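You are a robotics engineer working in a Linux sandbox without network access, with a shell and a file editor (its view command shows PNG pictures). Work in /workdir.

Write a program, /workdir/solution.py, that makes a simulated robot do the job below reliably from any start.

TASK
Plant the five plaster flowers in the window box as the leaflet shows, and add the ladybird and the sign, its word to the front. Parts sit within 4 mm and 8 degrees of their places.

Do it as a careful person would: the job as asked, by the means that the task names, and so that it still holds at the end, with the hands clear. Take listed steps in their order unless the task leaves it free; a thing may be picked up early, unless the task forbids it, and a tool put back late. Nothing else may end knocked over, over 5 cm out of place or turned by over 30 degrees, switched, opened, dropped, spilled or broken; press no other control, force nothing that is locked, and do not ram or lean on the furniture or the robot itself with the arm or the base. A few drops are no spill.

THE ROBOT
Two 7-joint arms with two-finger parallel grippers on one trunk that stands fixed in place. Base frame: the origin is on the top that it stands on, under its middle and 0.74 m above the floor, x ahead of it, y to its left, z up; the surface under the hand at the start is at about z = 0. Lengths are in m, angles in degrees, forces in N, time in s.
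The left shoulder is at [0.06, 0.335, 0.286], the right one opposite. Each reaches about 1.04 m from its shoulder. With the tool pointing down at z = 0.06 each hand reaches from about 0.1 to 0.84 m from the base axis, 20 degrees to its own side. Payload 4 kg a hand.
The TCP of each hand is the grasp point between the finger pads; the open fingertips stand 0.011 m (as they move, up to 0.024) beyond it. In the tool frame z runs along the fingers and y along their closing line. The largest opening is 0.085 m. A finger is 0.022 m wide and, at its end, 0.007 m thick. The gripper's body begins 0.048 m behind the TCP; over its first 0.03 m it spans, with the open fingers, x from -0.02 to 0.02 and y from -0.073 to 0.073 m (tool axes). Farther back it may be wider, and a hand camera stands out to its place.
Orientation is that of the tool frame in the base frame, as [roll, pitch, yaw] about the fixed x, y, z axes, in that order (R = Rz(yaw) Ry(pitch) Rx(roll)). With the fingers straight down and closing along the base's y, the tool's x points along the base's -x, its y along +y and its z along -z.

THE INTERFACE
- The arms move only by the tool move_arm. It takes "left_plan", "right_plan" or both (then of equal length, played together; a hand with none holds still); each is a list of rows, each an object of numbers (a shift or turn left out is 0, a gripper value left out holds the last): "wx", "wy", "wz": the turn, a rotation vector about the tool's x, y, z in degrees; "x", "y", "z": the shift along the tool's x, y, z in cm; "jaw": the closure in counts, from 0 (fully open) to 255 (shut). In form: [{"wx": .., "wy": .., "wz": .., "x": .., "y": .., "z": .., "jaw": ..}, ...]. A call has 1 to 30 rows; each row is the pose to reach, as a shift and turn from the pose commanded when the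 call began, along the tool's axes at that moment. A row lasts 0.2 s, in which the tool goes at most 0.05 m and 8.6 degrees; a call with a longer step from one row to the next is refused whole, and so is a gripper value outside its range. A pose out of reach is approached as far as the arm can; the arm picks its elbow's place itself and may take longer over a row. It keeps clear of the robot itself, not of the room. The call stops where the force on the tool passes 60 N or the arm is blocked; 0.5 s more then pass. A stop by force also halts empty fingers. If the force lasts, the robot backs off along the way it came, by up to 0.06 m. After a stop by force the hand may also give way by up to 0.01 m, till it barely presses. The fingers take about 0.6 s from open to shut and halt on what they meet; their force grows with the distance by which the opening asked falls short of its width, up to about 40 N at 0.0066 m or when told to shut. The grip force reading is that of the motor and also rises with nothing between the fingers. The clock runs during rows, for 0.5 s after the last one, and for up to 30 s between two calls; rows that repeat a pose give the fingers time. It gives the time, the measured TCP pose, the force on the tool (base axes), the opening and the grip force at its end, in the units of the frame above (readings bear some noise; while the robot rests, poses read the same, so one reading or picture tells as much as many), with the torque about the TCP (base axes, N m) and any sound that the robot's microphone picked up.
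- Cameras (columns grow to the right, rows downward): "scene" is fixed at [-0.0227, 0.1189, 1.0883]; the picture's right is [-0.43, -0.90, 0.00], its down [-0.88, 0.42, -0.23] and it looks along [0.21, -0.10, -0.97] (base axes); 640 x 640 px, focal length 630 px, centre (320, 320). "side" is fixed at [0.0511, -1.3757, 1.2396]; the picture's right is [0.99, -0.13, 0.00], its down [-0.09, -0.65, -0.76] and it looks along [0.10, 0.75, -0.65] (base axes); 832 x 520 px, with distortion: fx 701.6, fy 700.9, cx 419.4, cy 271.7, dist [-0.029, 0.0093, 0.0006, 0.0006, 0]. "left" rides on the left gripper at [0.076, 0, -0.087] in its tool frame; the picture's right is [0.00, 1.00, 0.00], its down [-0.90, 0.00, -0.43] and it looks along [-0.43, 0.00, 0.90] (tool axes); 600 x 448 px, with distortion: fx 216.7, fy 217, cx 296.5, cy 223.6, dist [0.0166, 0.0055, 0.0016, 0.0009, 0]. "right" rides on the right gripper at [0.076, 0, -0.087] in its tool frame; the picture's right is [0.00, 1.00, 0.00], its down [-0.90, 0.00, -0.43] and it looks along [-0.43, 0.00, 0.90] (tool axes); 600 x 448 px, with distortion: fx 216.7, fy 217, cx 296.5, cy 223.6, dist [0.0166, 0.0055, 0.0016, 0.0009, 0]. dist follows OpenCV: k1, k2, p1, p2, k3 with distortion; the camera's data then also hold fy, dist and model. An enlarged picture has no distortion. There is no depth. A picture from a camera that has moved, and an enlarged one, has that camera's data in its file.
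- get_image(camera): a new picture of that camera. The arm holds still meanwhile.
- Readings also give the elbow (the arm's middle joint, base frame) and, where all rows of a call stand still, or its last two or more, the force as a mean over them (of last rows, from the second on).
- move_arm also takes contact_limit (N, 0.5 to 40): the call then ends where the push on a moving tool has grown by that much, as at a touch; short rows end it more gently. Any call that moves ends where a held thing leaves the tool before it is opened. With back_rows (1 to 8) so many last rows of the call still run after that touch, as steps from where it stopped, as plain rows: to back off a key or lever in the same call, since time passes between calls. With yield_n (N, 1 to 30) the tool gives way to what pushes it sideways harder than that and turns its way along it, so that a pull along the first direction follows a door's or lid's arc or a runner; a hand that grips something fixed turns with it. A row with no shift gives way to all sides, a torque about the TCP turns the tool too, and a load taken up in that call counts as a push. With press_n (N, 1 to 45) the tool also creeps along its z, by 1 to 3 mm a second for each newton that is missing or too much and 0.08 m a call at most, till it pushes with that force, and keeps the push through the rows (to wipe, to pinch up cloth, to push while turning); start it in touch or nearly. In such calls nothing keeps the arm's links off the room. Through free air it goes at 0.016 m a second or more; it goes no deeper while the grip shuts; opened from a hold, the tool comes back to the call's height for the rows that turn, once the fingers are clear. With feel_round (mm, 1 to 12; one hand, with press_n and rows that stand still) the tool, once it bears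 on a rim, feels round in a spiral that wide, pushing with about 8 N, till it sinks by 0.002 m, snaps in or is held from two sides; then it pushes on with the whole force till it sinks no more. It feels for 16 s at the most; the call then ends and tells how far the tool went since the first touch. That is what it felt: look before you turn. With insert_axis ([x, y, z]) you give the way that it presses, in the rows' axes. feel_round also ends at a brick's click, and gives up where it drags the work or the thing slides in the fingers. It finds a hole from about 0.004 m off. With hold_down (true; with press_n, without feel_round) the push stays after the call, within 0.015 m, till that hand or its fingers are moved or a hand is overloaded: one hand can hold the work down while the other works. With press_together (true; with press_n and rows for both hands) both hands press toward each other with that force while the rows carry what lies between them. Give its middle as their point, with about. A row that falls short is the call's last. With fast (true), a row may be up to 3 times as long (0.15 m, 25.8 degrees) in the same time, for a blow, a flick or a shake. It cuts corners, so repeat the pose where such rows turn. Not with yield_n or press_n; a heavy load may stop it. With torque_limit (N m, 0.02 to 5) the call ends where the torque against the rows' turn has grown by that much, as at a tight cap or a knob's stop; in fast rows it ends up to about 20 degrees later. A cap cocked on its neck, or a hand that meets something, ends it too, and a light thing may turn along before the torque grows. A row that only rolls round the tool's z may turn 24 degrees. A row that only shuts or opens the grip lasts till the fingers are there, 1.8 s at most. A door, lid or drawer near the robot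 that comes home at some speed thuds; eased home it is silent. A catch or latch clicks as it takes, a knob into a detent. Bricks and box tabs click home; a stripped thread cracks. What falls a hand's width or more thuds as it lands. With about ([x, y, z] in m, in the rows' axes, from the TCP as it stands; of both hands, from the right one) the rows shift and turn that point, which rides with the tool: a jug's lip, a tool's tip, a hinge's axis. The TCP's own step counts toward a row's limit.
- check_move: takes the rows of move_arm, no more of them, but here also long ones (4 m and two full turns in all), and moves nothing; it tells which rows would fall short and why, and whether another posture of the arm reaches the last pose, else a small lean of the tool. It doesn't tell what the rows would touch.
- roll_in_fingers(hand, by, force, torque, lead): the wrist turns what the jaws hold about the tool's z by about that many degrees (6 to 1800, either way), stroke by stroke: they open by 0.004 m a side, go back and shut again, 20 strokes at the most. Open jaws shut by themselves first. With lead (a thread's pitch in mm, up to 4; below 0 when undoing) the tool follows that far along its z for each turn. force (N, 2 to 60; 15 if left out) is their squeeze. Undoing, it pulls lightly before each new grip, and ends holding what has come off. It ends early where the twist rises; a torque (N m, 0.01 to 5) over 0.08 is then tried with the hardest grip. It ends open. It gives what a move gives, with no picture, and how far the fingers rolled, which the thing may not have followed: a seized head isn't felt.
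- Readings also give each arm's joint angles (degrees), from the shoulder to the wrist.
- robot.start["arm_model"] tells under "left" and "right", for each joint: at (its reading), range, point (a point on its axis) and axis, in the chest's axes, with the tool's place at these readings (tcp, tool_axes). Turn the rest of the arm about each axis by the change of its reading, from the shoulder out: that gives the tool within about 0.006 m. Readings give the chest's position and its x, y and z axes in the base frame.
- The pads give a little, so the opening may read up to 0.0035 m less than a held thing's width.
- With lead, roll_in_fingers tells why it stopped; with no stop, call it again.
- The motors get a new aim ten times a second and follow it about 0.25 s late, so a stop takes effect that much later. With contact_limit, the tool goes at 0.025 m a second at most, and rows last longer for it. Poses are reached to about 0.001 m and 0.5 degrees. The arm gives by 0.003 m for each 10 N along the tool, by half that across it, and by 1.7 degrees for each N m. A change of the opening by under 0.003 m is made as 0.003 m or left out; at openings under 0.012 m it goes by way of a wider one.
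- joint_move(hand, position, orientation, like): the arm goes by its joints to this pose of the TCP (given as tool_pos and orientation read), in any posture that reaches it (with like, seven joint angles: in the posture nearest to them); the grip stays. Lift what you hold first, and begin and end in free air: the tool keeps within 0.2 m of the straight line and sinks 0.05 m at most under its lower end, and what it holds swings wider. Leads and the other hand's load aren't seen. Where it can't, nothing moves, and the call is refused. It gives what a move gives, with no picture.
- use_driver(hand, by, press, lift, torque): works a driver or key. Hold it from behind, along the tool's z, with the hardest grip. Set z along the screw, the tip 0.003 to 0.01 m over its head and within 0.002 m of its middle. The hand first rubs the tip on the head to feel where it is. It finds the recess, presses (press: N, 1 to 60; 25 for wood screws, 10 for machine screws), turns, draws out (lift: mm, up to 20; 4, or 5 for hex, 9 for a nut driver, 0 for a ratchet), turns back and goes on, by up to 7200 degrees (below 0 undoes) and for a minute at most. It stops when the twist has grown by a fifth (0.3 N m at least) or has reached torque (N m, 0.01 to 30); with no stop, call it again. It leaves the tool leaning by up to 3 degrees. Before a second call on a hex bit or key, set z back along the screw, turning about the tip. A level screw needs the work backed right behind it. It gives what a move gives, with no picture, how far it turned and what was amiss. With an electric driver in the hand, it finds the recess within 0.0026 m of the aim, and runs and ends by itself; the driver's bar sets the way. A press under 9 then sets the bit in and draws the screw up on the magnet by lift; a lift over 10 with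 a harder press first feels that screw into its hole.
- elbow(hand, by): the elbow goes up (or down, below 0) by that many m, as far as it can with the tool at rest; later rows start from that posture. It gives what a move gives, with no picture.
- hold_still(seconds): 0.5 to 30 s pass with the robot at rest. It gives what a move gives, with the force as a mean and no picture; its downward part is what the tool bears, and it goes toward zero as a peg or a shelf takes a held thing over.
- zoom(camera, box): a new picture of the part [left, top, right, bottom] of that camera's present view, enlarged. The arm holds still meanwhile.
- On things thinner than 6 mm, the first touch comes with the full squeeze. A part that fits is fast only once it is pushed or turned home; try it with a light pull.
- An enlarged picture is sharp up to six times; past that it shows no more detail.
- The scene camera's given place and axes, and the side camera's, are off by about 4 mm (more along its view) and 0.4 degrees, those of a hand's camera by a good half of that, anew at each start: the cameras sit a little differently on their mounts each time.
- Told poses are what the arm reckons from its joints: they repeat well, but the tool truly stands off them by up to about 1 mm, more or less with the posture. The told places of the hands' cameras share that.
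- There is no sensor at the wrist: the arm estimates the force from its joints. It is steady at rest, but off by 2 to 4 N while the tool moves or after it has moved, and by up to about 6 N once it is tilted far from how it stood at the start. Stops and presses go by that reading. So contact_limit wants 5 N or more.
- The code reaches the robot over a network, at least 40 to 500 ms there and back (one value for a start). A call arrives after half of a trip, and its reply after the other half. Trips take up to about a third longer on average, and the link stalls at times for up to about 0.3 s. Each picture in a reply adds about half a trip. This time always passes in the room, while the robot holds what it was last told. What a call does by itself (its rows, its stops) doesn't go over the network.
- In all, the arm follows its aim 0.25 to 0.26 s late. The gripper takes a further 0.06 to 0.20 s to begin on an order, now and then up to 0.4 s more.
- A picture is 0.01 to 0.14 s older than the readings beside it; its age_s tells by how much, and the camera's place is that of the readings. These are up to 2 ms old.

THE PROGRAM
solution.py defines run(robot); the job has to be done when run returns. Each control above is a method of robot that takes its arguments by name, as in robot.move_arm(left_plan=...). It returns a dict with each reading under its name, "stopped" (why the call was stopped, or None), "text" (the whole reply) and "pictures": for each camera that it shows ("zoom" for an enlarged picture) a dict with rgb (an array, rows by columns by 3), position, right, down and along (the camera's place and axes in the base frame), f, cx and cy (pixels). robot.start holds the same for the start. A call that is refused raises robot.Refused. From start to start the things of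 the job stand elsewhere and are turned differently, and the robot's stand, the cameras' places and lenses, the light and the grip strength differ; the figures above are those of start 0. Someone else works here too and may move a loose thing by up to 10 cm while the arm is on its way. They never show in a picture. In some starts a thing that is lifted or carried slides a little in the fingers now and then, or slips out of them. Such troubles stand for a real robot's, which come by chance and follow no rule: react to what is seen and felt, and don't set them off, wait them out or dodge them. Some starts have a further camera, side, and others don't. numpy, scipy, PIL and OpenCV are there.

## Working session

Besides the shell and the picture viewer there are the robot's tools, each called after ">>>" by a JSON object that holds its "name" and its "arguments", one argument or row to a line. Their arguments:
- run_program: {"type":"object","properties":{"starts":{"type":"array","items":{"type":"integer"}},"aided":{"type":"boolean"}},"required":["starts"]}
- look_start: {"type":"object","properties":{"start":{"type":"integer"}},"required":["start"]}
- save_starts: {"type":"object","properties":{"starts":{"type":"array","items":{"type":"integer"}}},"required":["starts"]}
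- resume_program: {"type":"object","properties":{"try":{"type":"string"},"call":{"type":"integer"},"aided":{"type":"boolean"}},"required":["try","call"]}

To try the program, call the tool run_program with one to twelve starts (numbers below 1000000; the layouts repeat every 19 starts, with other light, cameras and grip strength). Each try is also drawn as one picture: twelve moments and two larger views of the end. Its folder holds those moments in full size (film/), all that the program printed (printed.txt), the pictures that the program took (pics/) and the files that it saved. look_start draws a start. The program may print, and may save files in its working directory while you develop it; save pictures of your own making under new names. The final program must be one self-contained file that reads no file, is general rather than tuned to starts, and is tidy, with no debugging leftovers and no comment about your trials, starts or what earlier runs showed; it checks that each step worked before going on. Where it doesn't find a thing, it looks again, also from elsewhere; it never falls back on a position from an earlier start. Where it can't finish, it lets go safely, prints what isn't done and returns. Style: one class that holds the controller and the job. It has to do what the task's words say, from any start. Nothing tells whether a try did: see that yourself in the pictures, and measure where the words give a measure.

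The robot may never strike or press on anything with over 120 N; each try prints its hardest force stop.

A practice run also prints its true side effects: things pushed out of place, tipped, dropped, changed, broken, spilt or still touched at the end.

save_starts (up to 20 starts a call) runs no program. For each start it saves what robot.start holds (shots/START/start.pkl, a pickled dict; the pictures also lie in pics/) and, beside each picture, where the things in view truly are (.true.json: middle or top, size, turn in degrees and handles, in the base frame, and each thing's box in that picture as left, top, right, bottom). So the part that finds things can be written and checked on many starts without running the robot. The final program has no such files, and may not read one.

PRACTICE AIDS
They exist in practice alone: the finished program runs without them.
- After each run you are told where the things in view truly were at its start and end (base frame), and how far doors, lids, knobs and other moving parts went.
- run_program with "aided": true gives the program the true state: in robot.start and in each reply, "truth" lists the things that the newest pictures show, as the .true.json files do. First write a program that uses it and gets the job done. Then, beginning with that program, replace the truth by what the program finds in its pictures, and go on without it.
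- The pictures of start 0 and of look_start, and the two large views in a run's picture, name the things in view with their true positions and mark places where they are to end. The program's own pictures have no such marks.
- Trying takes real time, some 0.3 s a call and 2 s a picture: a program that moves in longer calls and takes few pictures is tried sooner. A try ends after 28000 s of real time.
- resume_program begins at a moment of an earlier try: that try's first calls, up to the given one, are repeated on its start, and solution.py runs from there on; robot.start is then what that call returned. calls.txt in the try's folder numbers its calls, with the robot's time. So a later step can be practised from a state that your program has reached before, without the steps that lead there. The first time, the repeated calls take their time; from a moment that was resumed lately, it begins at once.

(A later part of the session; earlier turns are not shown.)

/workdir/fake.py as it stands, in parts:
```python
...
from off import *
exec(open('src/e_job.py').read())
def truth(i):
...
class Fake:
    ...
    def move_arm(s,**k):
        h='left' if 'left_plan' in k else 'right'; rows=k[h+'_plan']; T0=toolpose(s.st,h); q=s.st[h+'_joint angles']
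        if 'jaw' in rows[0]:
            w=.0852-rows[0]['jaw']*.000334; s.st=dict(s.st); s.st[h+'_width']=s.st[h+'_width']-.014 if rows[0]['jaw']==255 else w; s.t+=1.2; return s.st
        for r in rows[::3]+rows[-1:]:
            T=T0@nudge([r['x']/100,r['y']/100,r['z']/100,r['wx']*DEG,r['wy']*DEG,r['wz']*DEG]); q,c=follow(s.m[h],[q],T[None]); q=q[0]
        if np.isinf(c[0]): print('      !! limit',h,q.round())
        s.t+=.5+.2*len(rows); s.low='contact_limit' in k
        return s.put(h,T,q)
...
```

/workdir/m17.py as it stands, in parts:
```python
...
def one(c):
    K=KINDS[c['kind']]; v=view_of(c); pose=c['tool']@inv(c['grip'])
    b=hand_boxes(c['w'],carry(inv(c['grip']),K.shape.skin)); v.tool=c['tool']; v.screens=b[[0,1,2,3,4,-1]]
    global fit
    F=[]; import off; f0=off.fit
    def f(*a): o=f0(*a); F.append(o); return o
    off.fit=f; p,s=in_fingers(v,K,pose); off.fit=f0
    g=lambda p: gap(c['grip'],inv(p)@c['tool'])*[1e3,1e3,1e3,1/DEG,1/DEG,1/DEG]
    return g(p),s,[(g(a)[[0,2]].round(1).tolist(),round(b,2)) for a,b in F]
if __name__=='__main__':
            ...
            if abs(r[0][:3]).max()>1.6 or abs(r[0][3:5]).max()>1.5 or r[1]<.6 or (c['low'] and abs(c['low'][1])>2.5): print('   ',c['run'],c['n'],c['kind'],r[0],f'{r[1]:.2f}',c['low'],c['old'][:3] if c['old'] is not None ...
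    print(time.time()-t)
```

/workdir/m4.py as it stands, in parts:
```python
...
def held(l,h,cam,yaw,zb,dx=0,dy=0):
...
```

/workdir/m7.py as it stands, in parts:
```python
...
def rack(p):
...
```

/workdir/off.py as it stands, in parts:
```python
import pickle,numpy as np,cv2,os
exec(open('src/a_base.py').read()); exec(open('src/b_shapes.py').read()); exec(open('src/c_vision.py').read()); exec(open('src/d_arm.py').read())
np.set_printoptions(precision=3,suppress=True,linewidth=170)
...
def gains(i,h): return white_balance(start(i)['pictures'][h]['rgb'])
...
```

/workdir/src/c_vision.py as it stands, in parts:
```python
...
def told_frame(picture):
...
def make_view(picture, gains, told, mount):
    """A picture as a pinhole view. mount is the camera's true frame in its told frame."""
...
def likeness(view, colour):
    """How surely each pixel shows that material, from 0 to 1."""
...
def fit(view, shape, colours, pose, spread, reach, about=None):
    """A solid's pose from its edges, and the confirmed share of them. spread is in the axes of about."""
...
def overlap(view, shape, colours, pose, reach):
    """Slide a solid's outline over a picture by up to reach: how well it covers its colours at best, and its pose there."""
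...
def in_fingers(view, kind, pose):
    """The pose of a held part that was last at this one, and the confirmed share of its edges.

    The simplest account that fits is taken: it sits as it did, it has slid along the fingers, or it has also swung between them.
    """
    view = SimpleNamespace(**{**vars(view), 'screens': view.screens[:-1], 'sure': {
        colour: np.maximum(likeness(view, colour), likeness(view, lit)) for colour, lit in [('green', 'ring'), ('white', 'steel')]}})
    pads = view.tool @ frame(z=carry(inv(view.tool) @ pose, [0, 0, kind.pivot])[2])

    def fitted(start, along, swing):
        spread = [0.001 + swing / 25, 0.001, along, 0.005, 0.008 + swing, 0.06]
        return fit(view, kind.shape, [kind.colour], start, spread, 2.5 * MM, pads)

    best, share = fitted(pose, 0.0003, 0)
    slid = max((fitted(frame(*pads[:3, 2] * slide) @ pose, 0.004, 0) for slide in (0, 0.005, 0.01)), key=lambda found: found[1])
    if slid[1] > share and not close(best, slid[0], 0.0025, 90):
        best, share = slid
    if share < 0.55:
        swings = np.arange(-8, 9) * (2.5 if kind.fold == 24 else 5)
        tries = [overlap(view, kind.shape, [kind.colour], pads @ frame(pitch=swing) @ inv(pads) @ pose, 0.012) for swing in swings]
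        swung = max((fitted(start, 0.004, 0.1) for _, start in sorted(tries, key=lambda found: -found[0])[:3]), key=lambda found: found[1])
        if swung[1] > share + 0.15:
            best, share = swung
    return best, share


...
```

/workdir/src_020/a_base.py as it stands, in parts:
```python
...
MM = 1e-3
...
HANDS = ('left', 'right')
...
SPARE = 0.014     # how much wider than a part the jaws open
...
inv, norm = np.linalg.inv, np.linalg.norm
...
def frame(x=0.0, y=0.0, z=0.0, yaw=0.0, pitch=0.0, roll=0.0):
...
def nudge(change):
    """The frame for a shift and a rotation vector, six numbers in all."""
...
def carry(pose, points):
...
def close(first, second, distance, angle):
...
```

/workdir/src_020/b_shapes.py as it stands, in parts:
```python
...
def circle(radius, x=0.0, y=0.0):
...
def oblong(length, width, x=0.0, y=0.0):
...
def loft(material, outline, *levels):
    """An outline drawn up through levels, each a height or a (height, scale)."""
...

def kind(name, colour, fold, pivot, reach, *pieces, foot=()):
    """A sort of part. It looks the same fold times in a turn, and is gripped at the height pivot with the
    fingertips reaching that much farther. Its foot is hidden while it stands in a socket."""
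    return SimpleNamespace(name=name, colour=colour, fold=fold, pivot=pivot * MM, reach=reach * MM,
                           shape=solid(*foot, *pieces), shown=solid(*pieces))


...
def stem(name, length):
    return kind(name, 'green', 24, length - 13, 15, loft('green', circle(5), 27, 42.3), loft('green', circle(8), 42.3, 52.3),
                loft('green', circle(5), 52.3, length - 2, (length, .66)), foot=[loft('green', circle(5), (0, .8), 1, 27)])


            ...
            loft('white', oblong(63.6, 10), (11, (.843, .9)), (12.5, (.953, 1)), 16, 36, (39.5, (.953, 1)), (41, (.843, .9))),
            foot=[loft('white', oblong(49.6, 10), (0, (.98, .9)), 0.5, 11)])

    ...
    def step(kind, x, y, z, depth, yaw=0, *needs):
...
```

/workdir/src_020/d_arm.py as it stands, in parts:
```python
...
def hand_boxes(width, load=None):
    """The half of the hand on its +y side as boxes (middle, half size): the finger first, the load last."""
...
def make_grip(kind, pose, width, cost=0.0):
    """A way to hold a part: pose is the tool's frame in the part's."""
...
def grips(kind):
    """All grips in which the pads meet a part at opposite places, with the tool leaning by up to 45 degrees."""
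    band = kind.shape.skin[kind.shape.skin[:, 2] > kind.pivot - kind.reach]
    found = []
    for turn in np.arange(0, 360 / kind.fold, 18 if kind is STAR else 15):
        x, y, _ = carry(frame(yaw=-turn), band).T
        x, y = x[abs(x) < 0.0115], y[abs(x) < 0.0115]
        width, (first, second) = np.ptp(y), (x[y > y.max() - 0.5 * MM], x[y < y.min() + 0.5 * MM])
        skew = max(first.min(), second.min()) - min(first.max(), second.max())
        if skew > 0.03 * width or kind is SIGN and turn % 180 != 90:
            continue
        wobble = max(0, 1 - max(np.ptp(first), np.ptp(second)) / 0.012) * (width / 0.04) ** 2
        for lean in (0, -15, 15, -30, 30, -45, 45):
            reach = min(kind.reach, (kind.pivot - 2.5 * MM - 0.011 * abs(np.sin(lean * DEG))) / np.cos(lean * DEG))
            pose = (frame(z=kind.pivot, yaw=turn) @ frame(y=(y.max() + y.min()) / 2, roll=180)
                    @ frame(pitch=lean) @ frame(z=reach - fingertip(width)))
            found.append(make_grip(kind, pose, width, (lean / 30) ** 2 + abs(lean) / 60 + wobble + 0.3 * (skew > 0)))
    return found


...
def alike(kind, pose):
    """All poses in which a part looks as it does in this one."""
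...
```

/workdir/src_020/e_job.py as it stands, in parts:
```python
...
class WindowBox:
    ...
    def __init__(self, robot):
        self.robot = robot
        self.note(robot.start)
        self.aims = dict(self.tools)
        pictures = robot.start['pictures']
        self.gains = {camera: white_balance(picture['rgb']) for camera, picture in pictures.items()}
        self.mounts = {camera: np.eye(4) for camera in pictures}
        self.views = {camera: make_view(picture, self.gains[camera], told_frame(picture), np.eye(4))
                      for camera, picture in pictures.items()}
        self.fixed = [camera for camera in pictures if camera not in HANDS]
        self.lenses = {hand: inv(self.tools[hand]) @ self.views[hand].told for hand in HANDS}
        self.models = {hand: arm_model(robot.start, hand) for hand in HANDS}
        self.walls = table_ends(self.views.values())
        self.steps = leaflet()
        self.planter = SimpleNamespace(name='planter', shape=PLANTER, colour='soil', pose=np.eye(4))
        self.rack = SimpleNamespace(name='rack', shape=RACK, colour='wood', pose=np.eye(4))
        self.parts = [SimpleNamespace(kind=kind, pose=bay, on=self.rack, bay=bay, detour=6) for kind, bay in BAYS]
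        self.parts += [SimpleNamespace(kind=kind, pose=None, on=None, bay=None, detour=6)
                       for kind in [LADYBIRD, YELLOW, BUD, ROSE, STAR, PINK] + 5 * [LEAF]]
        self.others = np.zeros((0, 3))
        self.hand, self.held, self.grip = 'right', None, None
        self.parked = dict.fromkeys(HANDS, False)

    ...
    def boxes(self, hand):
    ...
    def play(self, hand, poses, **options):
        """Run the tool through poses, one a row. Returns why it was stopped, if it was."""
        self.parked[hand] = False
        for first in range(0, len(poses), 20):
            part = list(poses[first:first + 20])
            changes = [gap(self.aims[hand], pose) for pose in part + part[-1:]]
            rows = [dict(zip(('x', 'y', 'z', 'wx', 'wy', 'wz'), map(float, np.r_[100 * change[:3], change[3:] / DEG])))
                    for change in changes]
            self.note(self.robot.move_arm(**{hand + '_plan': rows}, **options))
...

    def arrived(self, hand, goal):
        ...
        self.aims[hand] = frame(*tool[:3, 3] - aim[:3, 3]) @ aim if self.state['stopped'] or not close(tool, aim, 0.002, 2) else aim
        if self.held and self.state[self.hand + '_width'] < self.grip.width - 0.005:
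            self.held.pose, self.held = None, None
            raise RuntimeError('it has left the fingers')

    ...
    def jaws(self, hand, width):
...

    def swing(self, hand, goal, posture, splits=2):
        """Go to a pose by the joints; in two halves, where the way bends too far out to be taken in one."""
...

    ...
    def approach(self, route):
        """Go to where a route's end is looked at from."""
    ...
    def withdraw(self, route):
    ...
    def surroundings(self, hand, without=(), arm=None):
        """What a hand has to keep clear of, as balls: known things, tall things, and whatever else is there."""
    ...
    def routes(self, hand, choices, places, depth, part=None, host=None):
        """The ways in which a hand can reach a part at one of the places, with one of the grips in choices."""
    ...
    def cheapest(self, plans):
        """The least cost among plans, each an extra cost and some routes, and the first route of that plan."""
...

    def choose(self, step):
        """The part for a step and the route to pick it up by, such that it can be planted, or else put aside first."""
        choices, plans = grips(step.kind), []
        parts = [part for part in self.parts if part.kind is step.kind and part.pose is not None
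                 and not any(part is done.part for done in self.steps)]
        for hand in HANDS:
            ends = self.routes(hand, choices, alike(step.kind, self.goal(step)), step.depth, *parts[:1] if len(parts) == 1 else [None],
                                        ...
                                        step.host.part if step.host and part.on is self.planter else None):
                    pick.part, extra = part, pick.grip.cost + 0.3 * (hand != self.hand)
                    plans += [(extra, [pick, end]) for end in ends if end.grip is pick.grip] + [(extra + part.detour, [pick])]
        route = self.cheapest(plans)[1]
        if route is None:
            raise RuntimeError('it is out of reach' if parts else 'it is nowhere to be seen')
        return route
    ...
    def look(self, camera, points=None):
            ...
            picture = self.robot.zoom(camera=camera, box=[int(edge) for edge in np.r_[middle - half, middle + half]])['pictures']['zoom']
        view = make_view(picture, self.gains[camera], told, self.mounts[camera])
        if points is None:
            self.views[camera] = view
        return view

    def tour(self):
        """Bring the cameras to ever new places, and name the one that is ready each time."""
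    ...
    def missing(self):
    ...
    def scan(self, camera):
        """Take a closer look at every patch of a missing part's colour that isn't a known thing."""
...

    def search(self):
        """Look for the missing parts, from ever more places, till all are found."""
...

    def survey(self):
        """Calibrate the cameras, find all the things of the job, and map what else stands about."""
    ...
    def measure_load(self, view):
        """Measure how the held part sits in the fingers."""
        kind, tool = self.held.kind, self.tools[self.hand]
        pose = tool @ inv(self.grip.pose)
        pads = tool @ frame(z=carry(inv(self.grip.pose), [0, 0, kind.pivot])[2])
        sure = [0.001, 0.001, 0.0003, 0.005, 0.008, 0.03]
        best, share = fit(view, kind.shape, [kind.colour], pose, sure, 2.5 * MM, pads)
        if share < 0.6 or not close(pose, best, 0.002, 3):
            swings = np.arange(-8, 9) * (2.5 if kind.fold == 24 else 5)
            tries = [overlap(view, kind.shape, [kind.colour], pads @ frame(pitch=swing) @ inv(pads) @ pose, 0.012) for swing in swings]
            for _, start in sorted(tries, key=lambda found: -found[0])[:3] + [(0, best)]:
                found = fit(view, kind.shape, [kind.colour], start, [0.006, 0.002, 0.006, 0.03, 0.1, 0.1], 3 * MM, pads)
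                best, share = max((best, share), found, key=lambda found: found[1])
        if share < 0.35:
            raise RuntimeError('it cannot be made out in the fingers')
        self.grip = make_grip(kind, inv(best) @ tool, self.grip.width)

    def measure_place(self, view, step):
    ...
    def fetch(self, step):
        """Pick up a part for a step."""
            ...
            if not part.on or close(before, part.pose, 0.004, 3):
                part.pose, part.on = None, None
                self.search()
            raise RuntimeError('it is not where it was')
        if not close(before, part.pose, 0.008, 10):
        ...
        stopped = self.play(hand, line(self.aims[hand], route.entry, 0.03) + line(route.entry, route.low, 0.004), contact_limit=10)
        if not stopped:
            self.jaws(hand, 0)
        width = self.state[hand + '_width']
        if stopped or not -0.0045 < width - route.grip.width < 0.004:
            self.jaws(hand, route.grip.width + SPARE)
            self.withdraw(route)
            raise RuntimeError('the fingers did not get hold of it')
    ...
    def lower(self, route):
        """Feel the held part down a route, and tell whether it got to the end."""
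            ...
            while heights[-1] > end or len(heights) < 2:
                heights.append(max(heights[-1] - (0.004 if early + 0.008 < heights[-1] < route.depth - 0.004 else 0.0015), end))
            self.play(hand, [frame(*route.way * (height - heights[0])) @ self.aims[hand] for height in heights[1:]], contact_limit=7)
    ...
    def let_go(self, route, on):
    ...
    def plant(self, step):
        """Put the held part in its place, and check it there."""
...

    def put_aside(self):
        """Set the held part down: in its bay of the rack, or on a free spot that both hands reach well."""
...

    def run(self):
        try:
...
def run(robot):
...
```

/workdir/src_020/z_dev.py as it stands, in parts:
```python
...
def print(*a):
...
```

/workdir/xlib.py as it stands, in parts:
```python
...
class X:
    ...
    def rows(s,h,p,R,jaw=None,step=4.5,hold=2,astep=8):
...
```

View /workdir/v/a.png

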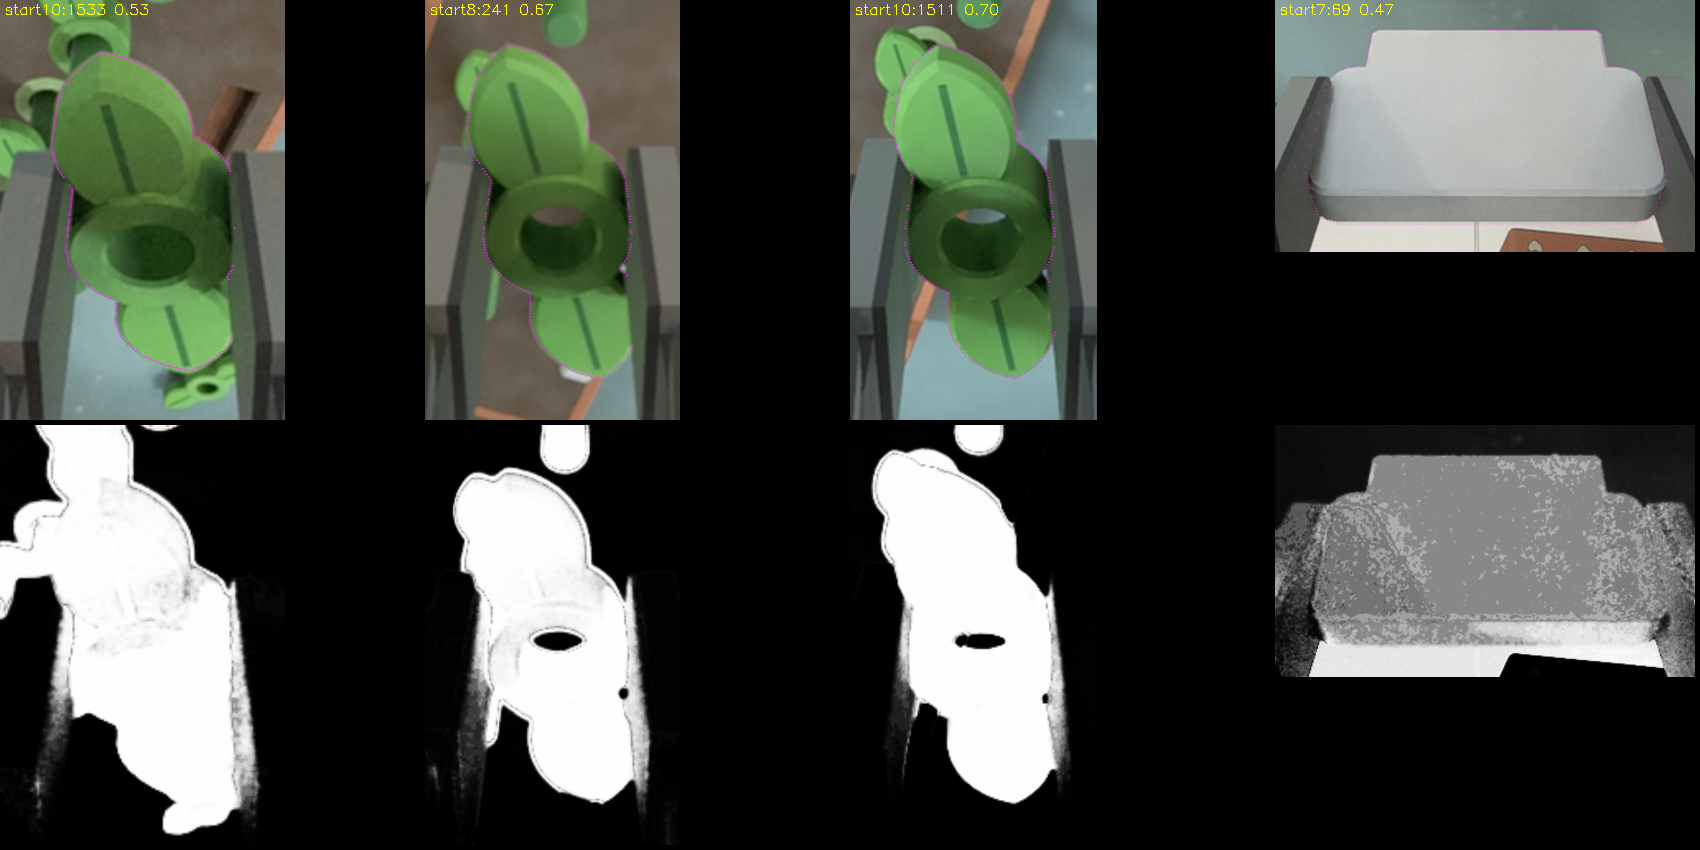

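```bash
cd /workdir && python - <<'E'
p='src/c_vision.py'; s=open(p).read()
old=s[s.index("    view = SimpleNamespace(**{**vars(view), 'screens'"):s.index("    pads = view.tool @")]
s=s.replace(old,'''    looks = np.minimum(sum(likeness(view, colour) for colour in (kind.colour, *kind.tinges)), 1)
    view = SimpleNamespace(**{**vars(view), 'screens': view.screens[:-1], 'sure': {kind.colour: looks}})
''')
open(p,'w').write(s)
p='src/b_shapes.py'; s=open(p).read()
s=s.replace('''def kind(name, colour, fold, pivot, reach, *pieces, foot=()):
    """A sort of part. It looks the same fold times in a turn, and is gripped at the height pivot with the
    fingertips reaching that much farther. Its foot is hidden while it stands in a socket."""
    return SimpleNamespace(name=name, colour=colour, fold=fold, pivot=pivot * MM, reach=reach * MM,
''','''def kind(name, colour, fold, pivot, reach, *pieces, foot=(), tinges=()):
    """A sort of part. It looks the same fold times in a turn, and is gripped at the height pivot with the
    fingertips reaching that much farther. Its foot is hidden while it stands in a socket. Seen from the hand
    that holds it, sheen and shade may give it the colour of the materials in tinges."""
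    return SimpleNamespace(name=name, colour=colour, tinges=tinges, fold=fold, pivot=pivot * MM, reach=reach * MM,
''')
s=s.replace('''loft('green', circle(5), 52.3, length - 2, (length, .66)), foot=[loft('green', circle(5), (0, .8), 1, 27)])''',
'''loft('green', circle(5), 52.3, length - 2, (length, .66)),
                foot=[loft('green', circle(5), (0, .8), 1, 27)], tinges=['ring'])''')
s=s.replace('''foot=[loft('white', oblong(49.6, 10), (0, (.98, .9)), 0.5, 11)])''','''foot=[loft('white', oblong(49.6, 10), (0, (.98, .9)), 0.5, 11)], tinges=['steel'])''')
open(p,'w').write(s)
p='m17.py'; s=open(p).read()
s=s.replace("    print(time.time()-t)","""    D=[]
    for c,r in zip(C,R):
        if 'stem' in c['kind'] and c['old'] is not None and abs(c['old'][:3]).max()<2:
            foot=lambda g: inv(c['grip']@nudge(g/[1e3,1e3,1e3,1/DEG,1/DEG,1/DEG]))[:3,3]*1e3
            D.append([foot(r[0])-foot(0*r[0]),foot(c['old'])-foot(0*r[0])])
    D=np.array(D); np.set_printoptions(precision=2); print('foot new',D[:,0].mean(0),D[:,0].std(0),'old',D[:,1].mean(0),D[:,1].std(0),'diff',(D[:,0]-D[:,1]).mean(0),(D[:,0]-D[:,1]).std(0),abs(D[:,0]-D[:,1]).max(0))
    print(time.time()-t)""").replace("round(b,2))","round(float(b),2))")
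open(p,'w').write(s)
E
python m17.py 020
```

```text
ladybird 12 med [-0.2  0.  -0.   0.   0.  -0.2] sd [0.3 0.5 0.1 0.  0.1 0.3] share [93. 94. 96.] loose z [-0.6 -0.2  0.5]
sign 11 med [ 0.2  0.4 -0.1  0.   0.1 -0.1] sd [0.4 0.2 0.1 0.  0.2 0.2] share [48. 88. 94.] loose z [-3.9 -0.8 -0.2]
    020_start16 65 sign [-0.4  0.7 -6.4  0.1  0.   0.1] 0.99 ('True', -0.1) [ 0.6  0.6 -7.4] [([-0.1, -0.1], 0.07), ([-0.4, -6.4], 0.99), ([-0.2, -6.7], 0.99), ([-0.1, -6.8], 0.99)]
    020_start7 69 sign [ 1.1  0.1 -0.  -0.   0.  -0.1] 0.48 ('True', 1.7) [ 4.4 -0.5 -0.8] [([1.1, -0.0], 0.48), ([1.2, -0.2], 0.48), ([1.2, -0.3], 0.48), ([0.5, -8.3], 0.07)]
stem 60 med [ 0.1 -0.3 -0.  -0.  -0.1  0.1] sd [0.2 0.5 0.  0.3 0.2 0.4] share [76. 90. 98.] loose z [-0.9 -0.2  0.4]
    020_start10 1460 short stem [ 0.1 -0.8  0.  -0.3 -0.2  0.2] 0.91 ('False', 15.3) [ 5.   0.1 -8.8] [([0.1, 0.0], 0.91), ([-0.1, 0.3], 0.91), ([0.3, -0.9], 0.85), ([0.5, -7.0], 0.59)]
    020_start11 169 short stem [-0.  -0.4 -0.  -0.  -0.3 -0.9] 0.99 ('False', 18.0) [ 4.   0.1 -4.7] [([-0.0, -0.0], 0.99), ([0.0, -0.0], 0.99), ([0.3, -0.4], 0.99), ([0.7, -4.8], 0.58)]
    020_start12 90 long stem [-0.  -0.4 -0.  -0.1 -0.1  0.3] 0.99 ('False', 24.5) [ 0.1 -0.1 -0. ] [([-0.0, -0.0], 0.99), ([0.3, -0.4], 0.99), ([0.5, -1.0], 0.99), ([0.8, -5.3], 0.87)]
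    020_start12 115 medium stem [ 0.1 -0.3 -3.7 -0.1 -0.1  0.1] 1.00 ('True', 4.0) [-0.6 -0.1 -0.1] [([-0.9, -0.1], 0.86), ([0.1, -3.7], 1.0), ([0.3, -4.0], 1.0), ([0.5, -4.3], 1.0)]
    020_start12 176 short stem [-0.1 -0.7 -0.  -0.  -0.3 -1.4] 0.97 ('False', 16.9) [ 4.9 -0.1 -5.7] [([-0.1, -0.0], 0.97), ([0.0, -0.1], 0.97), ([0.3, -0.6], 0.95), ([0.9, -3.5], 0.78)]
    020_start13 143 short stem [ 0.2  0.5 -0.   0.2 -0.  -0.9] 0.98 ('False', 16.6) [ 3.7 -0.3 -7.4] [([0.2, -0.0], 0.98), ([0.3, -0.2], 0.99), ([0.5, -0.6], 0.99), ([0.4, -8.6], 0.57)]
    020_start13 187 short stem [ 0.5  0.2  0.   0.  -0.3  0.6] 0.89 ('False', 17.0) [ 4.4 -0.1 -4.8] [([0.5, 0.0], 0.89), ([0.2, 0.5], 0.94), ([0.5, -0.8], 0.83), ([0.9, -5.6], 0.49)]
    020_start15 111 medium stem [-0.2  0.9 -0.   0.4  0.1  0.1] 0.84 ('True', 3.5) [ 0.1  0.4 -0. ] [([-0.2, -0.0], 0.84), ([0.1, -0.4], 0.83), ([0.3, -0.7], 0.84), ([0.7, -2.3], 0.78)]
    020_start7 170 short stem [-0.6 -0.6 -0.1 -0.   0.  -1.4] 0.99 ('True', -5.9) [ 4.2 -0.4 -5.3] [([-0.6, -0.1], 0.99), ([-0.0, -0.8], 0.99), ([0.2, -1.1], 0.99), ([0.8, -4.1], 0.77)]
leaf pair 58 med [ 0.1  0.1  0.  -0.   0.1 -2.1] sd [0.4 0.5 0.  0.  0.1 1.5] share [71. 80. 90.] loose z [-0.4  0.1  2.7]
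    020_start10 1511 leaf pair [-0.1  0.1  3.2 -0.   0.2 -3.8] 0.84 ('True', -0.5) [ 0.5 -0.1  1.8] [([1.9, 0.2], 0.75), ([-0.1, 3.2], 0.84), ([-0.2, 2.9], 0.83), ([0.2, -6.3], 0.2)]
    020_start12 273 leaf pair [ 0.2  0.4 -0.   0.   0.  -1.4] 0.84 ('True', -2.7) [ 0.2  0.3 -0. ] [([0.2, -0.0], 0.84), ([0.2, -0.1], 0.84), ([0.3, -0.2], 0.85), ([0.3, -5.9], 0.26)]
    020_start13 326 leaf pair [0.1 0.5 0.  0.  0.1 0.3] 0.90 ('True', -3.0) [0.1 0.4 0. ] [([0.1, 0.0], 0.9), ([-0.1, 0.4], 0.91), ([0.0, 0.2], 0.9), ([0.2, -0.2], 0.91)]
    020_start15 276 leaf pair [-0.1  0.6  2.5  0.   0.2 -4.7] 0.99 ('True', -0.8) [0.1 0.5 1.8] [([1.3, 0.2], 0.95), ([-0.2, 2.8], 0.99), ([-0.1, 2.5], 0.99), ([0.8, -6.4], 0.24)]
    020_start16 204 leaf pair [ 0.  -0.3  0.  -0.   0.1 -2.3] 0.83 ('True', -3.2) [-0.  -0.3  0. ] [([0.0, 0.0], 0.83), ([-0.1, 0.1], 0.83), ([0.1, -0.1], 0.83), ([0.7, -3.8], 0.38)]
    020_start18 229 leaf pair [ 1.7 -0.5  0.2  0.   0.3 -3.1] 0.86 ('True', -1.3) [ 0.1 -0.4  1.9] [([1.7, 0.2], 0.86), ([-0.2, 2.7], 0.86), ([0.1, 2.4], 0.86), ([0.5, -4.5], 0.26)]
    020_start7 253 leaf pair [ 1.9 -0.5  0.1  0.   0.  -9.1] 0.96 None [ 2.  -0.5  0.1] [([1.9, 0.1], 0.96), ([1.5, 0.9], 0.96), ([1.6, 0.7], 0.96), ([0.2, -10.0], 0.11)]
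    020_start8 241 leaf pair [-0.  -0.  -0.  -0.   0.1 -1.2] 0.89 ('True', -3.0) [-0. -0. -0.] [([-0.0, -0.0], 0.89), ([0.1, -0.2], 0.89), ([0.3, -0.5], 0.89), ([0.6, -2.8], 0.65)]
head 57 med [ 0.1  0.1  0.  -0.   0.   0. ] sd [0.3 0.5 0.1 0.  0.  0.5] share [76. 89. 95.] loose z [-0.8  0.1  0.7]
    020_start16 308 pink daisy [ 0.8  0.3  3.5 -0.   0.1  0. ] 0.97 ('True', -0.3) [1.1 0.3 3.1] [([2.9, 0.3], 0.83), ([0.7, 3.8], 0.96), ([0.8, 3.5], 0.97), ([1.5, -9.7], 0.04)]
    020_start18 350 purple bud [-1.7  0.3 -0.1  0.  -0.2 -2.8] 0.97 ('True', -0.3) [-1.7  0.2 -0.1] [([-1.7, -0.1], 0.97), ([-1.0, -1.2], 0.97), ([-0.9, -1.4], 0.97), ([-0.7, -1.6], 0.98)]
foot new [ 0.06 -0.02  0.09] [0.33 0.12 0.5 ] old [-0.12  0.03  0.01] [0.35 0.2  0.04] diff [ 0.19 -0.05  0.07] [0.2  0.15 0.49] [0.96 0.56 3.65]
11.268187046051025
```

```bash
cd /workdir && python - <<'E'
def sub(p,pairs):
    s=open(p).read()
    for a,b in pairs:
        assert s.count(a)==1,(p,a,s.count(a))
        s=s.replace(a,b)
    open(p,'w').write(s)
sub('src/c_vision.py',[('''    slid = max((fitted(frame(*pads[:3, 2] * slide) @ pose, 0.004, 0) for slide in (0, 0.005, 0.01)), key=lambda found: found[1])
    if slid[1] > share and not close(best, slid[0], 0.0025, 90):
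        best, share = slid
''','''    slides = {slide: fitted(frame(*pads[:3, 2] * slide) @ pose, 0.004, 0) for slide in (0, -0.005, 0.005, 0.01)}
    slid = slides[max(slides, key=lambda slide: slides[slide][1] - 10 * abs(slide))]
    if slid[1] > share - 0.03 and not close(best, slid[0], 0.002, 90):
        best, share = slid
''')])
sub('src/a_base.py',[('''ENTRY = ''','''BITE = 0.005      # how much narrower they are told to close; told to shut, they could crush the plaster
ENTRY = ''')])
sub('src/d_arm.py',[('''            found.append(make_grip(kind, pose, width, (lean / 30) ** 2 + abs(lean) / 60 + wobble + 0.3 * (skew > 0)))
''','''            cost = (lean / 30) ** 2 + abs(lean) / 60 + wobble + 0.3 * (skew > 0) + 3 * (reach < 0) + (kind is LEAF and turn % 90 > 0)
            found.append(make_grip(kind, pose, width, cost))
''')])
sub('src/e_job.py',[
('''        for first in range(0, len(poses), 20):
            part = list(poses[first:first + 20])''','''        for first in range(0, len(poses), 29):
            part = list(poses[first:first + 29])'''),
('''        if self.held and self.state[self.hand + '_width'] < self.grip.width - 0.005:
''','''        if self.held and not self.gripping(self.hand) and not self.squeeze(self.hand, self.state[self.hand + '_width']):
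'''),
('''    def swing(self, hand''','''    def gripping(self, hand):
        return self.state[hand + '_grasp_force'] > 8

    def squeeze(self, hand, width):
        """Close the jaws on a part of about that width, and tell whether they hold it."""
        self.jaws(hand, max(width - BITE, 0.003))
        found = self.state[hand + '_width']
        if found < width - BITE / 3:
            self.jaws(hand, max(found - BITE, 0.003))
        return self.gripping(hand)

    def swing(self, hand'''),
('''        view = make_view(picture, self.gains[camera], told, self.mounts[camera])
''','''        view = make_view(picture, self.gains[camera], told, self.mounts[camera])
        if camera in HANDS:
            view.tool, view.screens = self.tools[camera], hand_boxes(self.state[camera + '_width'])[:5]
            if self.held and camera == self.hand:
                view.screens = np.vstack([view.screens, self.grip.boxes[-1]])
'''),
('''        kind, tool = self.held.kind, self.tools[self.hand]
        pose = tool @ inv(self.grip.pose)
        pads = tool @ frame(z=carry(inv(self.grip.pose), [0, 0, kind.pivot])[2])
        sure = [0.001, 0.001, 0.0003, 0.005, 0.008, 0.03]
        best, share = fit(view, kind.shape, [kind.colour], pose, sure, 2.5 * MM, pads)
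        if share < 0.6 or not close(pose, best, 0.002, 3):
            swings = np.arange(-8, 9) * (2.5 if kind.fold == 24 else 5)
            tries = [overlap(view, kind.shape, [kind.colour], pads @ frame(pitch=swing) @ inv(pads) @ pose, 0.012) for swing in swings]
            for _, start in sorted(tries, key=lambda found: -found[0])[:3] + [(0, best)]:
                found = fit(view, kind.shape, [kind.colour], start, [0.006, 0.002, 0.006, 0.03, 0.1, 0.1], 3 * MM, pads)
                best, share = max((best, share), found, key=lambda found: found[1])
        if share < 0.35:
            raise RuntimeError('it cannot be made out in the fingers')
        self.grip = make_grip(kind, inv(best) @ tool, self.grip.width)
''','''        pose, share = in_fingers(view, self.held.kind, view.tool @ inv(self.grip.pose))
        if share < 0.3:
            raise RuntimeError('it cannot be made out in the fingers')
        self.grip = make_grip(self.held.kind, inv(pose) @ view.tool, self.state[self.hand + '_width'])
'''),
('''        if not stopped:
            self.jaws(hand, 0)
        width = self.state[hand + '_width']
        if stopped or not -0.0045 < width - route.grip.width < 0.004:
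            self.jaws(hand, route.grip.width + SPARE)
''','''        holds = not stopped and self.squeeze(hand, route.grip.width)
        width = self.state[hand + '_width']
        if not holds or not -0.0045 < width - route.grip.width < 0.004:
            self.blunders.append(route.low)
            self.jaws(hand, route.grip.width + SPARE)
'''),
('''        self.others = np.zeros((0, 3))
''','''        self.others, self.blunders = np.zeros((0, 3)), []
'''),
('''                    pick.part, extra = part, pick.grip.cost + 0.3 * (hand != self.hand)
''','''                    pick.part, extra = part, pick.grip.cost + 0.3 * (hand != self.hand)
                    extra += 2 * sum(close(pick.low, low, 0.005, 7) for low in self.blunders)
'''),
('''(0.004 if early + 0.008 < heights[-1] < route.depth - 0.004 else 0.0015), end))''',
 '''(np.clip(heights[-1] - early - 0.006, 0.0015, 0.012)
                                                  if heights[-1] < route.depth - 0.004 else 0.0015), end))'''),
])
E
python m17.py 020 | cut -c1-120; grep -n "def lower" -A16 src/e_job.py
```

```text
ladybird 12 med [-0.2  0.  -0.   0.   0.  -0.2] sd [0.3 0.5 0.1 0.  0.1 0.3] share [93. 94. 96.] loose z [-0.6 -0.2  0.5
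sign 11 med [ 0.2  0.4 -0.1  0.   0.1 -0.1] sd [0.4 0.2 0.1 0.  0.2 0.2] share [48. 88. 94.] loose z [-3.9 -0.8 -0.2]
    020_start16 65 sign [-0.4  0.7 -6.4  0.1  0.   0.1] 0.99 ('True', -0.1) [ 0.6  0.6 -7.4] [([-0.1, -0.1], 0.07), ([-0
    020_start7 69 sign [ 1.1  0.1 -0.  -0.   0.  -0.1] 0.48 ('True', 1.7) [ 4.4 -0.5 -0.8] [([1.1, -0.0], 0.48), ([1.2, 
stem 60 med [ 0.1 -0.3 -0.  -0.  -0.1  0.1] sd [0.2 0.5 0.  0.3 0.2 0.4] share [76. 90. 98.] loose z [-0.9 -0.2  0.4]
    020_start10 1460 short stem [ 0.1 -0.8  0.  -0.3 -0.2  0.2] 0.91 ('False', 15.3) [ 5.   0.1 -8.8] [([0.1, 0.0], 0.91
    020_start11 169 short stem [-0.  -0.4 -0.  -0.  -0.3 -0.9] 0.99 ('False', 18.0) [ 4.   0.1 -4.7] [([-0.0, -0.0], 0.9
    020_start12 90 long stem [-0.  -0.4 -0.  -0.1 -0.1  0.3] 0.99 ('False', 24.5) [ 0.1 -0.1 -0. ] [([-0.0, -0.0], 0.99)
    020_start12 115 medium stem [ 0.1 -0.3 -3.7 -0.1 -0.1  0.1] 1.00 ('True', 4.0) [-0.6 -0.1 -0.1] [([-0.9, -0.1], 0.86
    020_start12 176 short stem [-0.1 -0.7 -0.  -0.  -0.3 -1.4] 0.97 ('False', 16.9) [ 4.9 -0.1 -5.7] [([-0.1, -0.0], 0.9
    020_start13 143 short stem [ 0.2  0.5 -0.   0.2 -0.  -0.9] 0.98 ('False', 16.6) [ 3.7 -0.3 -7.4] [([0.2, -0.0], 0.98
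    020_start13 187 short stem [ 0.5  0.2  0.   0.  -0.3  0.6] 0.89 ('False', 17.0) [ 4.4 -0.1 -4.8] [([0.5, 0.0], 0.89)
    020_start15 111 medium stem [-0.2  0.9 -0.   0.4  0.1  0.1] 0.84 ('True', 3.5) [ 0.1  0.4 -0. ] [([-0.2, -0.0], 0.84
    020_start7 170 short stem [-0.6 -0.6 -0.1 -0.   0.  -1.4] 0.99 ('True', -5.9) [ 4.2 -0.4 -5.3] [([-0.6, -0.1], 0.99)
leaf pair 58 med [ 0.   0.1  0.  -0.   0.1 -2.1] sd [0.4 0.5 0.  0.  0.1 1.5] share [71. 80. 90.] loose z [-0.4  0.1  2.
    020_start10 1511 leaf pair [-0.1  0.1  3.2 -0.   0.2 -3.8] 0.84 ('True', -0.5) [ 0.5 -0.1  1.8] [([1.9, 0.2], 0.75),
    020_start11 241 leaf pair [-0.7 -0.1  2.9  0.   0.2 -4.1] 0.94 ('True', 0.0) [-0.7 -0.1  2.3] [([1.1, 0.2], 0.94), (
    020_start12 273 leaf pair [ 0.2  0.4 -0.   0.   0.  -1.4] 0.84 ('True', -2.7) [ 0.2  0.3 -0. ] [([0.2, -0.0], 0.84),
    020_start13 326 leaf pair [0.1 0.5 0.  0.  0.1 0.3] 0.90 ('True', -3.0) [0.1 0.4 0. ] [([0.1, 0.0], 0.9), ([-0.1, 0.
    020_start15 276 leaf pair [-0.2  0.6  2.8  0.   0.2 -4.7] 0.99 ('True', -0.8) [0.1 0.5 1.8] [([1.3, 0.2], 0.95), ([-
    020_start16 204 leaf pair [ 0.  -0.3  0.  -0.   0.1 -2.3] 0.83 ('True', -3.2) [-0.  -0.3  0. ] [([0.0, 0.0], 0.83), 
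    020_start18 229 leaf pair [-0.2 -0.3  2.7 -0.   0.1 -3.2] 0.86 ('True', -1.3) [ 0.1 -0.4  1.9] [([1.7, 0.2], 0.86), 
    020_start7 253 leaf pair [ 1.9 -0.5  0.1  0.   0.  -9.1] 0.96 None [ 2.  -0.5  0.1] [([1.9, 0.1], 0.96), ([1.5, 0.9]
    020_start8 241 leaf pair [-0.  -0.  -0.  -0.   0.1 -1.2] 0.89 ('True', -3.0) [-0. -0. -0.] [([-0.0, -0.0], 0.89), ([
head 57 med [ 0.1  0.1  0.  -0.   0.   0. ] sd [0.3 0.5 0.1 0.  0.1 0.4] share [84. 89. 95.] loose z [-0.8  0.1  0.7]
    020_start10 1597 yellow daisy [-0.2 -0.4  2.   0.   0.1  0.2] 0.88 ('True', -2.0) [ 0.7 -0.3  0.1] [([0.8, 0.1], 0.7
    020_start16 308 pink daisy [ 0.7  0.3  3.8 -0.   0.   0. ] 0.96 ('True', -0.3) [1.1 0.3 3.1] [([2.9, 0.3], 0.83), ([
    020_start18 350 purple bud [-1.7  0.3 -0.1  0.  -0.2 -2.8] 0.97 ('True', -0.3) [-1.7  0.2 -0.1] [([-1.7, -0.1], 0.97
foot new [ 0.06 -0.02  0.09] [0.33 0.12 0.5 ] old [-0.12  0.03  0.01] [0.35 0.2  0.04] diff [ 0.19 -0.05  0.07] [0.2  0.
15.014651536941528
501:    def lower(self, route):
502-        """Feel the held part down a route, and tell whether it got to the end."""
503-        hand, early, doubt = route.hand, early_release(route), min(0.007, 0.42 * route.depth)
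504-        if self.play(hand, line(self.aims[hand], route.entry, 0.03), contact_limit=8):
505-            return False
506-        self.settle(hand, route.entry, inv(route.grip.pose)[:3, 3])
507-        for _ in range(3):
508-            heights, end = [self.height(route)], early or -0.012
509-            while heights[-1] > end or len(heights) < 2:
510-                heights.append(max(heights[-1] - (np.clip(heights[-1] - early - 0.006, 0.0015, 0.012)
511-                                                  if heights[-1] < route.depth - 0.004 else 0.0015), end))
512-            self.play(hand, [frame(*route.way * (height - heights[0])) @ self.aims[hand] for height in heights[1:]], contact_limit=7)
513-            if not early + 0.0015 < self.height(route) < route.depth - doubt:
514-                break
515-        return -0.007 < self.height(route) - early < doubt
516-
517-    def learn_length(self, route):
```

```bash
cd /workdir && cat > sub.py <<'E'
def sub(p,pairs):
    s=open(p).read()
    for a,b in pairs:
        assert s.count(a)==1,(p,a,s.count(a))
        s=s.replace(a,b)
    open(p,'w').write(s)
def between(p,a,b):
    s=open(p).read(); i=s.index(a); return s[i:s.index(b,i)]
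E
python - <<'E'
from sub import *
p='src/e_job.py'
sub(p,[
('''                heights.append(max(heights[-1] - (np.clip(heights[-1] - early - 0.006, 0.0015, 0.012)
                                                  if heights[-1] < route.depth - 0.004 else 0.0015), end))
''','''                free = heights[-1] - early - 0.008 if heights[-1] < route.depth - 0.004 else 0
                heights.append(max(heights[-1] - np.clip(free, 0.0015, 0.012), end))
'''),
('''        view = make_view(picture, self.gains[camera], told, self.mounts[camera])
''','''        view = make_view(picture, self.gains[camera], told if camera in HANDS else told_frame(picture), self.mounts[camera])
'''),
(between(p,'    def search(self):','    def survey'),'''    def search(self, kind=None):
        """Look for the missing parts, or those of one kind, from ever more places, till they are found."""
        for camera in self.tour():
            self.scan(camera)
            if not any(kind in (None, part.kind) for part in self.missing()):
                return

'''),
('''                part.pose, part.on = None, None
                self.search()
            raise RuntimeError('it is not where it was')''','''                part.pose, part.on = None, None
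            raise RuntimeError('it is not where it was')'''),
('''            part.pose, part.on = None, None
            self.search()
            raise RuntimeError('it did not stay in its place')''','''            part.pose, part.on = None, None
            raise RuntimeError('it did not stay in its place')'''),
(between(p,'    def put_aside(self):','    def run(self)'),'''    def free_places(self):
        """Poses on free spots of the table that both hands reach well."""
        spots = GRID[::3, ::3, 0].reshape(-1, 3)
        spots = spots[(norm(spots[:, :2] - [0.3, 0], axis=1) < 0.3) & (spots[:, 0] > 0.12)]
        around = self.surroundings(self.hand)
        room = cKDTree(np.vstack([around.known, around.others])[:, :2]).query(spots[:, :2])[0]
        for thing in (self.planter, self.rack):
            room[(abs(carry(inv(thing.pose), spots)) < thing.shape.skin.max(0)).all(1)] = 0
        liking = np.minimum(room, 0.085) - 0.1 * norm(spots[:, :2] - [0.3, 0], axis=1)
        return [frame(*spot, yaw) for spot in spots[np.argsort(-liking)[:8]] for yaw in range(0, 360, 30)]

    def put_aside(self):
        """Set the held part down: in its bay of the rack if it has one and goes in, else on the table."""
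        part = self.held
        part.detour *= 5
        seats = [(self.free_places(), 0.005, None)]
        if part.bay is not None:
            seats[:0] = [(alike(part.kind, frame(*hint) @ self.rack.pose @ part.bay), 0.035 - part.bay[2, 3], self.rack)
                         for hint in MM * np.array(HINTS[1:])]
        for places, depth, on in seats:
            route = self.cheapest((0, [end]) for end in self.routes(self.hand, [self.grip], places, depth))[1]
            if route:
                self.approach(route)
                if self.lower(route) or not on:
                    return self.let_go(route, on)
                self.withdraw(route)
        raise RuntimeError('there is nowhere to put it down')

    def carry_out(self, step):
        """Try a step till it is done, or till there is no hope left for it."""
        hope = 8
        while hope > 0 and not step.part:
            hope -= 1
            try:
                if not self.held:
                    if any(part.kind is step.kind for part in self.missing()):
                        self.search(step.kind)
                    if not self.spares(step.kind):
                        hope -= 3
                        raise RuntimeError('it is nowhere to be seen')
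                    self.fetch(step)
                self.plant(step)
            except (RuntimeError, self.robot.Refused) as trouble:
                print(f'{step.kind.name}: {trouble}')
        if self.held:
            self.put_aside()

'''),
('''    def choose(self, step):''','''    def spares(self, kind):
        """The parts of a kind that have been found and are still to be planted."""
        return [part for part in self.parts
                if part.kind is kind and part.pose is not None and not any(part is step.part for step in self.steps)]

    def choose(self, step):'''),
('''        choices, plans = grips(step.kind), []
        parts = [part for part in self.parts if part.kind is step.kind and part.pose is not None
                 and not any(part is done.part for done in self.steps)]
''','''        choices, parts, plans = grips(step.kind), self.spares(step.kind), []
'''),
("""'it is out of reach' if parts else 'it is nowhere to be seen'""","'it is out of reach'"),
])
sub('fake.py',[("""s.st[h+'_width']=s.st[h+'_width']-.014 if rows[0]['jaw']==255 else w; s.t+=1.2""","""g=s.low and abs(s.st[h+'_width']-.019-w)<.0011; s.st[h+'_width']=s.st[h+'_width']-.014 if g else w; s.st[h+'_grasp_force']=20*g; s.t+=1.2""")])
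E
(python fake.py 0 1 2 3 4 5 6 7 8 > f1.txt 2>&1 &) ; python fake.py 9 10 11 12 13 14 15 16 17 18 > f2.txt 2>&1; sleep 5; cat f1.txt f2.txt
```

```text
== layout 0 others 9878 lady [ 0.328 -0.317]
  leaf pair      [r c2.7 t1.4 l0 w21] [r c0.1 t0.0 l0 w21]
  leaf pair      [l c3.7 t1.9 l0 w21] [l c0.1 t0.0 l0 w21]
  red rose       [r c2.7 t0.0 l30 w39] [r c0.1 t0.0 l30 w39]
  cpu 12 sim 481 []
== layout 1 others 9745 lady [ 0.314 -0.334]
  leaf pair      [r c3.5 t2.0 l15 w21] [r c0.8 t0.8 l15 w21]
  leaf pair      [l c5.7 t2.0 l15 w56] [l c0.5 t0.4 l15 w57]
  leaf pair      [l c9.2 t1.5 l30 w21] [none] ASIDE [l c0.0 t0.0 l30 w21] [r c1.5 t0.0 l0 w21] [r c0.9 t0.8 l0 w21]
  red rose       [l c3.2 t1.0 l30 w39] [l c0.7 t0.5 l30 w38]
  cpu 16 sim 501 []
== layout 2 others 11942 lady [ 0.246 -0.266]
  leaf pair      [r c3.3 t0.0 l15 w56] [r c0.5 t0.4 l15 w57]
  cpu 15 sim 458 []
== layout 3 others 17459 lady [ 0.211 -0.39 ]
      !! limit left [ -9.  17. -47.  71.  12.  97. 145.]
  leaf pair      [r c3.0 t1.8 l0 w21] [r c0.9 t0.8 l0 w21]
  leaf pair      [r c5.6 t4.6 l0 w21] [r c0.9 t0.8 l0 w21]
  cpu 16 sim 482 []
== layout 4 others 11894 lady [ 0.357 -0.327]
  sign           [l c2.6 t1.0 l15 w64] [l c0.3 t0.3 l15 w64]
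  leaf pair      [r c4.9 t0.0 l30 w21] [r c2.1 t2.1 l30 w21]
  leaf pair      [l c3.3 t0.1 l30 w21] [l c1.2 t0.5 l30 w21]
  leaf pair      [l c9.9 t6.4 l15 w56] [l c0.7 t0.4 l15 w57]
  cpu 12 sim 496 []
== layout 5 others 8950 lady [ 0.295 -0.219]
  sign           [r c4.2 t2.6 l0 w64] [r c0.7 t0.7 l0 w64]
  leaf pair      [l c4.2 t0.0 l15 w56] [l c0.5 t0.4 l15 w57]
  cpu 15 sim 517 []
== layout 6 others 11968 lady [ 0.343 -0.203]
  sign           [l c2.7 t1.0 l15 w64] [l c0.3 t0.3 l15 w64]
  leaf pair      [r c3.1 t1.2 l15 w21] [r c0.2 t0.1 l15 w21]
  leaf pair      [r c3.6 t2.6 l0 w21] [r c0.9 t0.8 l0 w21]
  cpu 13 sim 467 []
== layout 7 others 12534 lady [ 0.216 -0.138]
  sign           [l c2.7 t1.0 l15 w64] [l c0.4 t0.3 l15 w64]
  leaf pair      [r c2.8 t1.5 l0 w21] [r c0.1 t0.0 l0 w21]
  cpu 11 sim 504 []
== layout 8 others 13263 lady [ 0.158 -0.296]
  ladybird       [l c2.9 t0.5 l15 w31] [l c0.9 t0.9 l15 w31]
  leaf pair      [r c3.4 t0.8 l30 w21] [r c0.5 t0.5 l30 w21]
  purple bud     [l c3.3 t0.1 l30 w44] [l c0.3 t0.1 l30 w44]
  cpu 18 sim 457 []
== layout 9 others 9586 lady [ 0.182 -0.256]
      !! limit left [  26.   27.   60.   75.  -23.   90. -149.]
  sign           [l c2.9 t1.0 l15 w64] [l c0.3 t0.3 l15 w64]
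  leaf pair      [r c3.4 t1.4 l15 w21] [r c0.3 t0.1 l15 w21]
  leaf pair      [r c3.7 t0.2 l15 w56] [r c0.7 t0.4 l15 w57]
  cpu 11 sim 488 []
== layout 10 others 12042 lady [ 0.171 -0.155]
  leaf pair      [l c2.8 t1.7 l0 w21] [l c0.9 t0.8 l0 w21]
  leaf pair      [r c2.9 t1.1 l0 w21] [r c0.1 t0.0 l0 w21]
  cpu 16 sim 491 []
== layout 11 others 12140 lady [ 0.337 -0.195]
      !! limit left [-36.  25. -62.  58.  23. 109. 164.]
  sign           [l c3.8 t1.0 l15 w64] [l c0.3 t0.3 l15 w64]
  leaf pair      [r c8.0 t6.1 l15 w21] [r c0.2 t0.1 l15 w21]
  leaf pair      [r c3.0 t0.2 l30 w21] [r c0.1 t0.0 l30 w21]
  cpu 18 sim 483 []
== layout 12 others 12147 lady [ 0.315 -0.286]
  sign           [l c2.8 t1.0 l15 w64] [l c0.3 t0.3 l15 w64]
  leaf pair      [r c3.0 t2.0 l0 w21] [r c0.9 t0.8 l0 w21]
  leaf pair      [l c4.0 t0.3 l15 w56] [l c0.5 t0.4 l15 w57]
  cpu 12 sim 493 []
== layout 13 others 9687 lady [ 0.321 -0.437]
  ladybird       [r c3.9 t0.5 l15 w33] [r c2.4 t2.3 l15 w33]
  sign           [l c3.8 t1.0 l15 w64] [l c0.3 t0.3 l15 w64]
  cpu 12 sim 477 []
== layout 14 others 10220 lady [ 0.248 -0.115]
  leaf pair      [r c2.8 t0.7 l15 w21] [r c1.0 t0.8 l15 w21]
  leaf pair      [r c6.7 t1.2 l15 w21] [r c3.4 t1.6 l15 w21]
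  leaf pair      [l c4.4 t0.0 l30 w21] [l c0.2 t0.0 l30 w21]
  cpu 16 sim 575 []
== layout 15 others 13484 lady [ 0.233 -0.083]
  cpu 13 sim 512 []
== layout 16 others 11034 lady [ 0.272 -0.329]
  sign           [l c3.1 t1.0 l15 w64] [l c0.3 t0.3 l15 w64]
  leaf pair      [r c3.8 t0.3 l15 w56] [r c0.5 t0.4 l15 w57]
  leaf pair      [l c4.4 t0.7 l15 w56] [l c0.7 t0.4 l15 w57]
  cpu 12 sim 492 []
== layout 17 others 10885 lady [ 0.234 -0.252]
  leaf pair      [r c2.6 t0.9 l15 w21] [r c0.1 t0.0 l15 w21]
  leaf pair      [l c4.2 t0.5 l15 w56] [l c0.5 t0.4 l15 w57]
  cpu 10 sim 506 []
== layout 18 others 11623 lady [ 0.242 -0.291]
  cpu 10 sim 481 []
```

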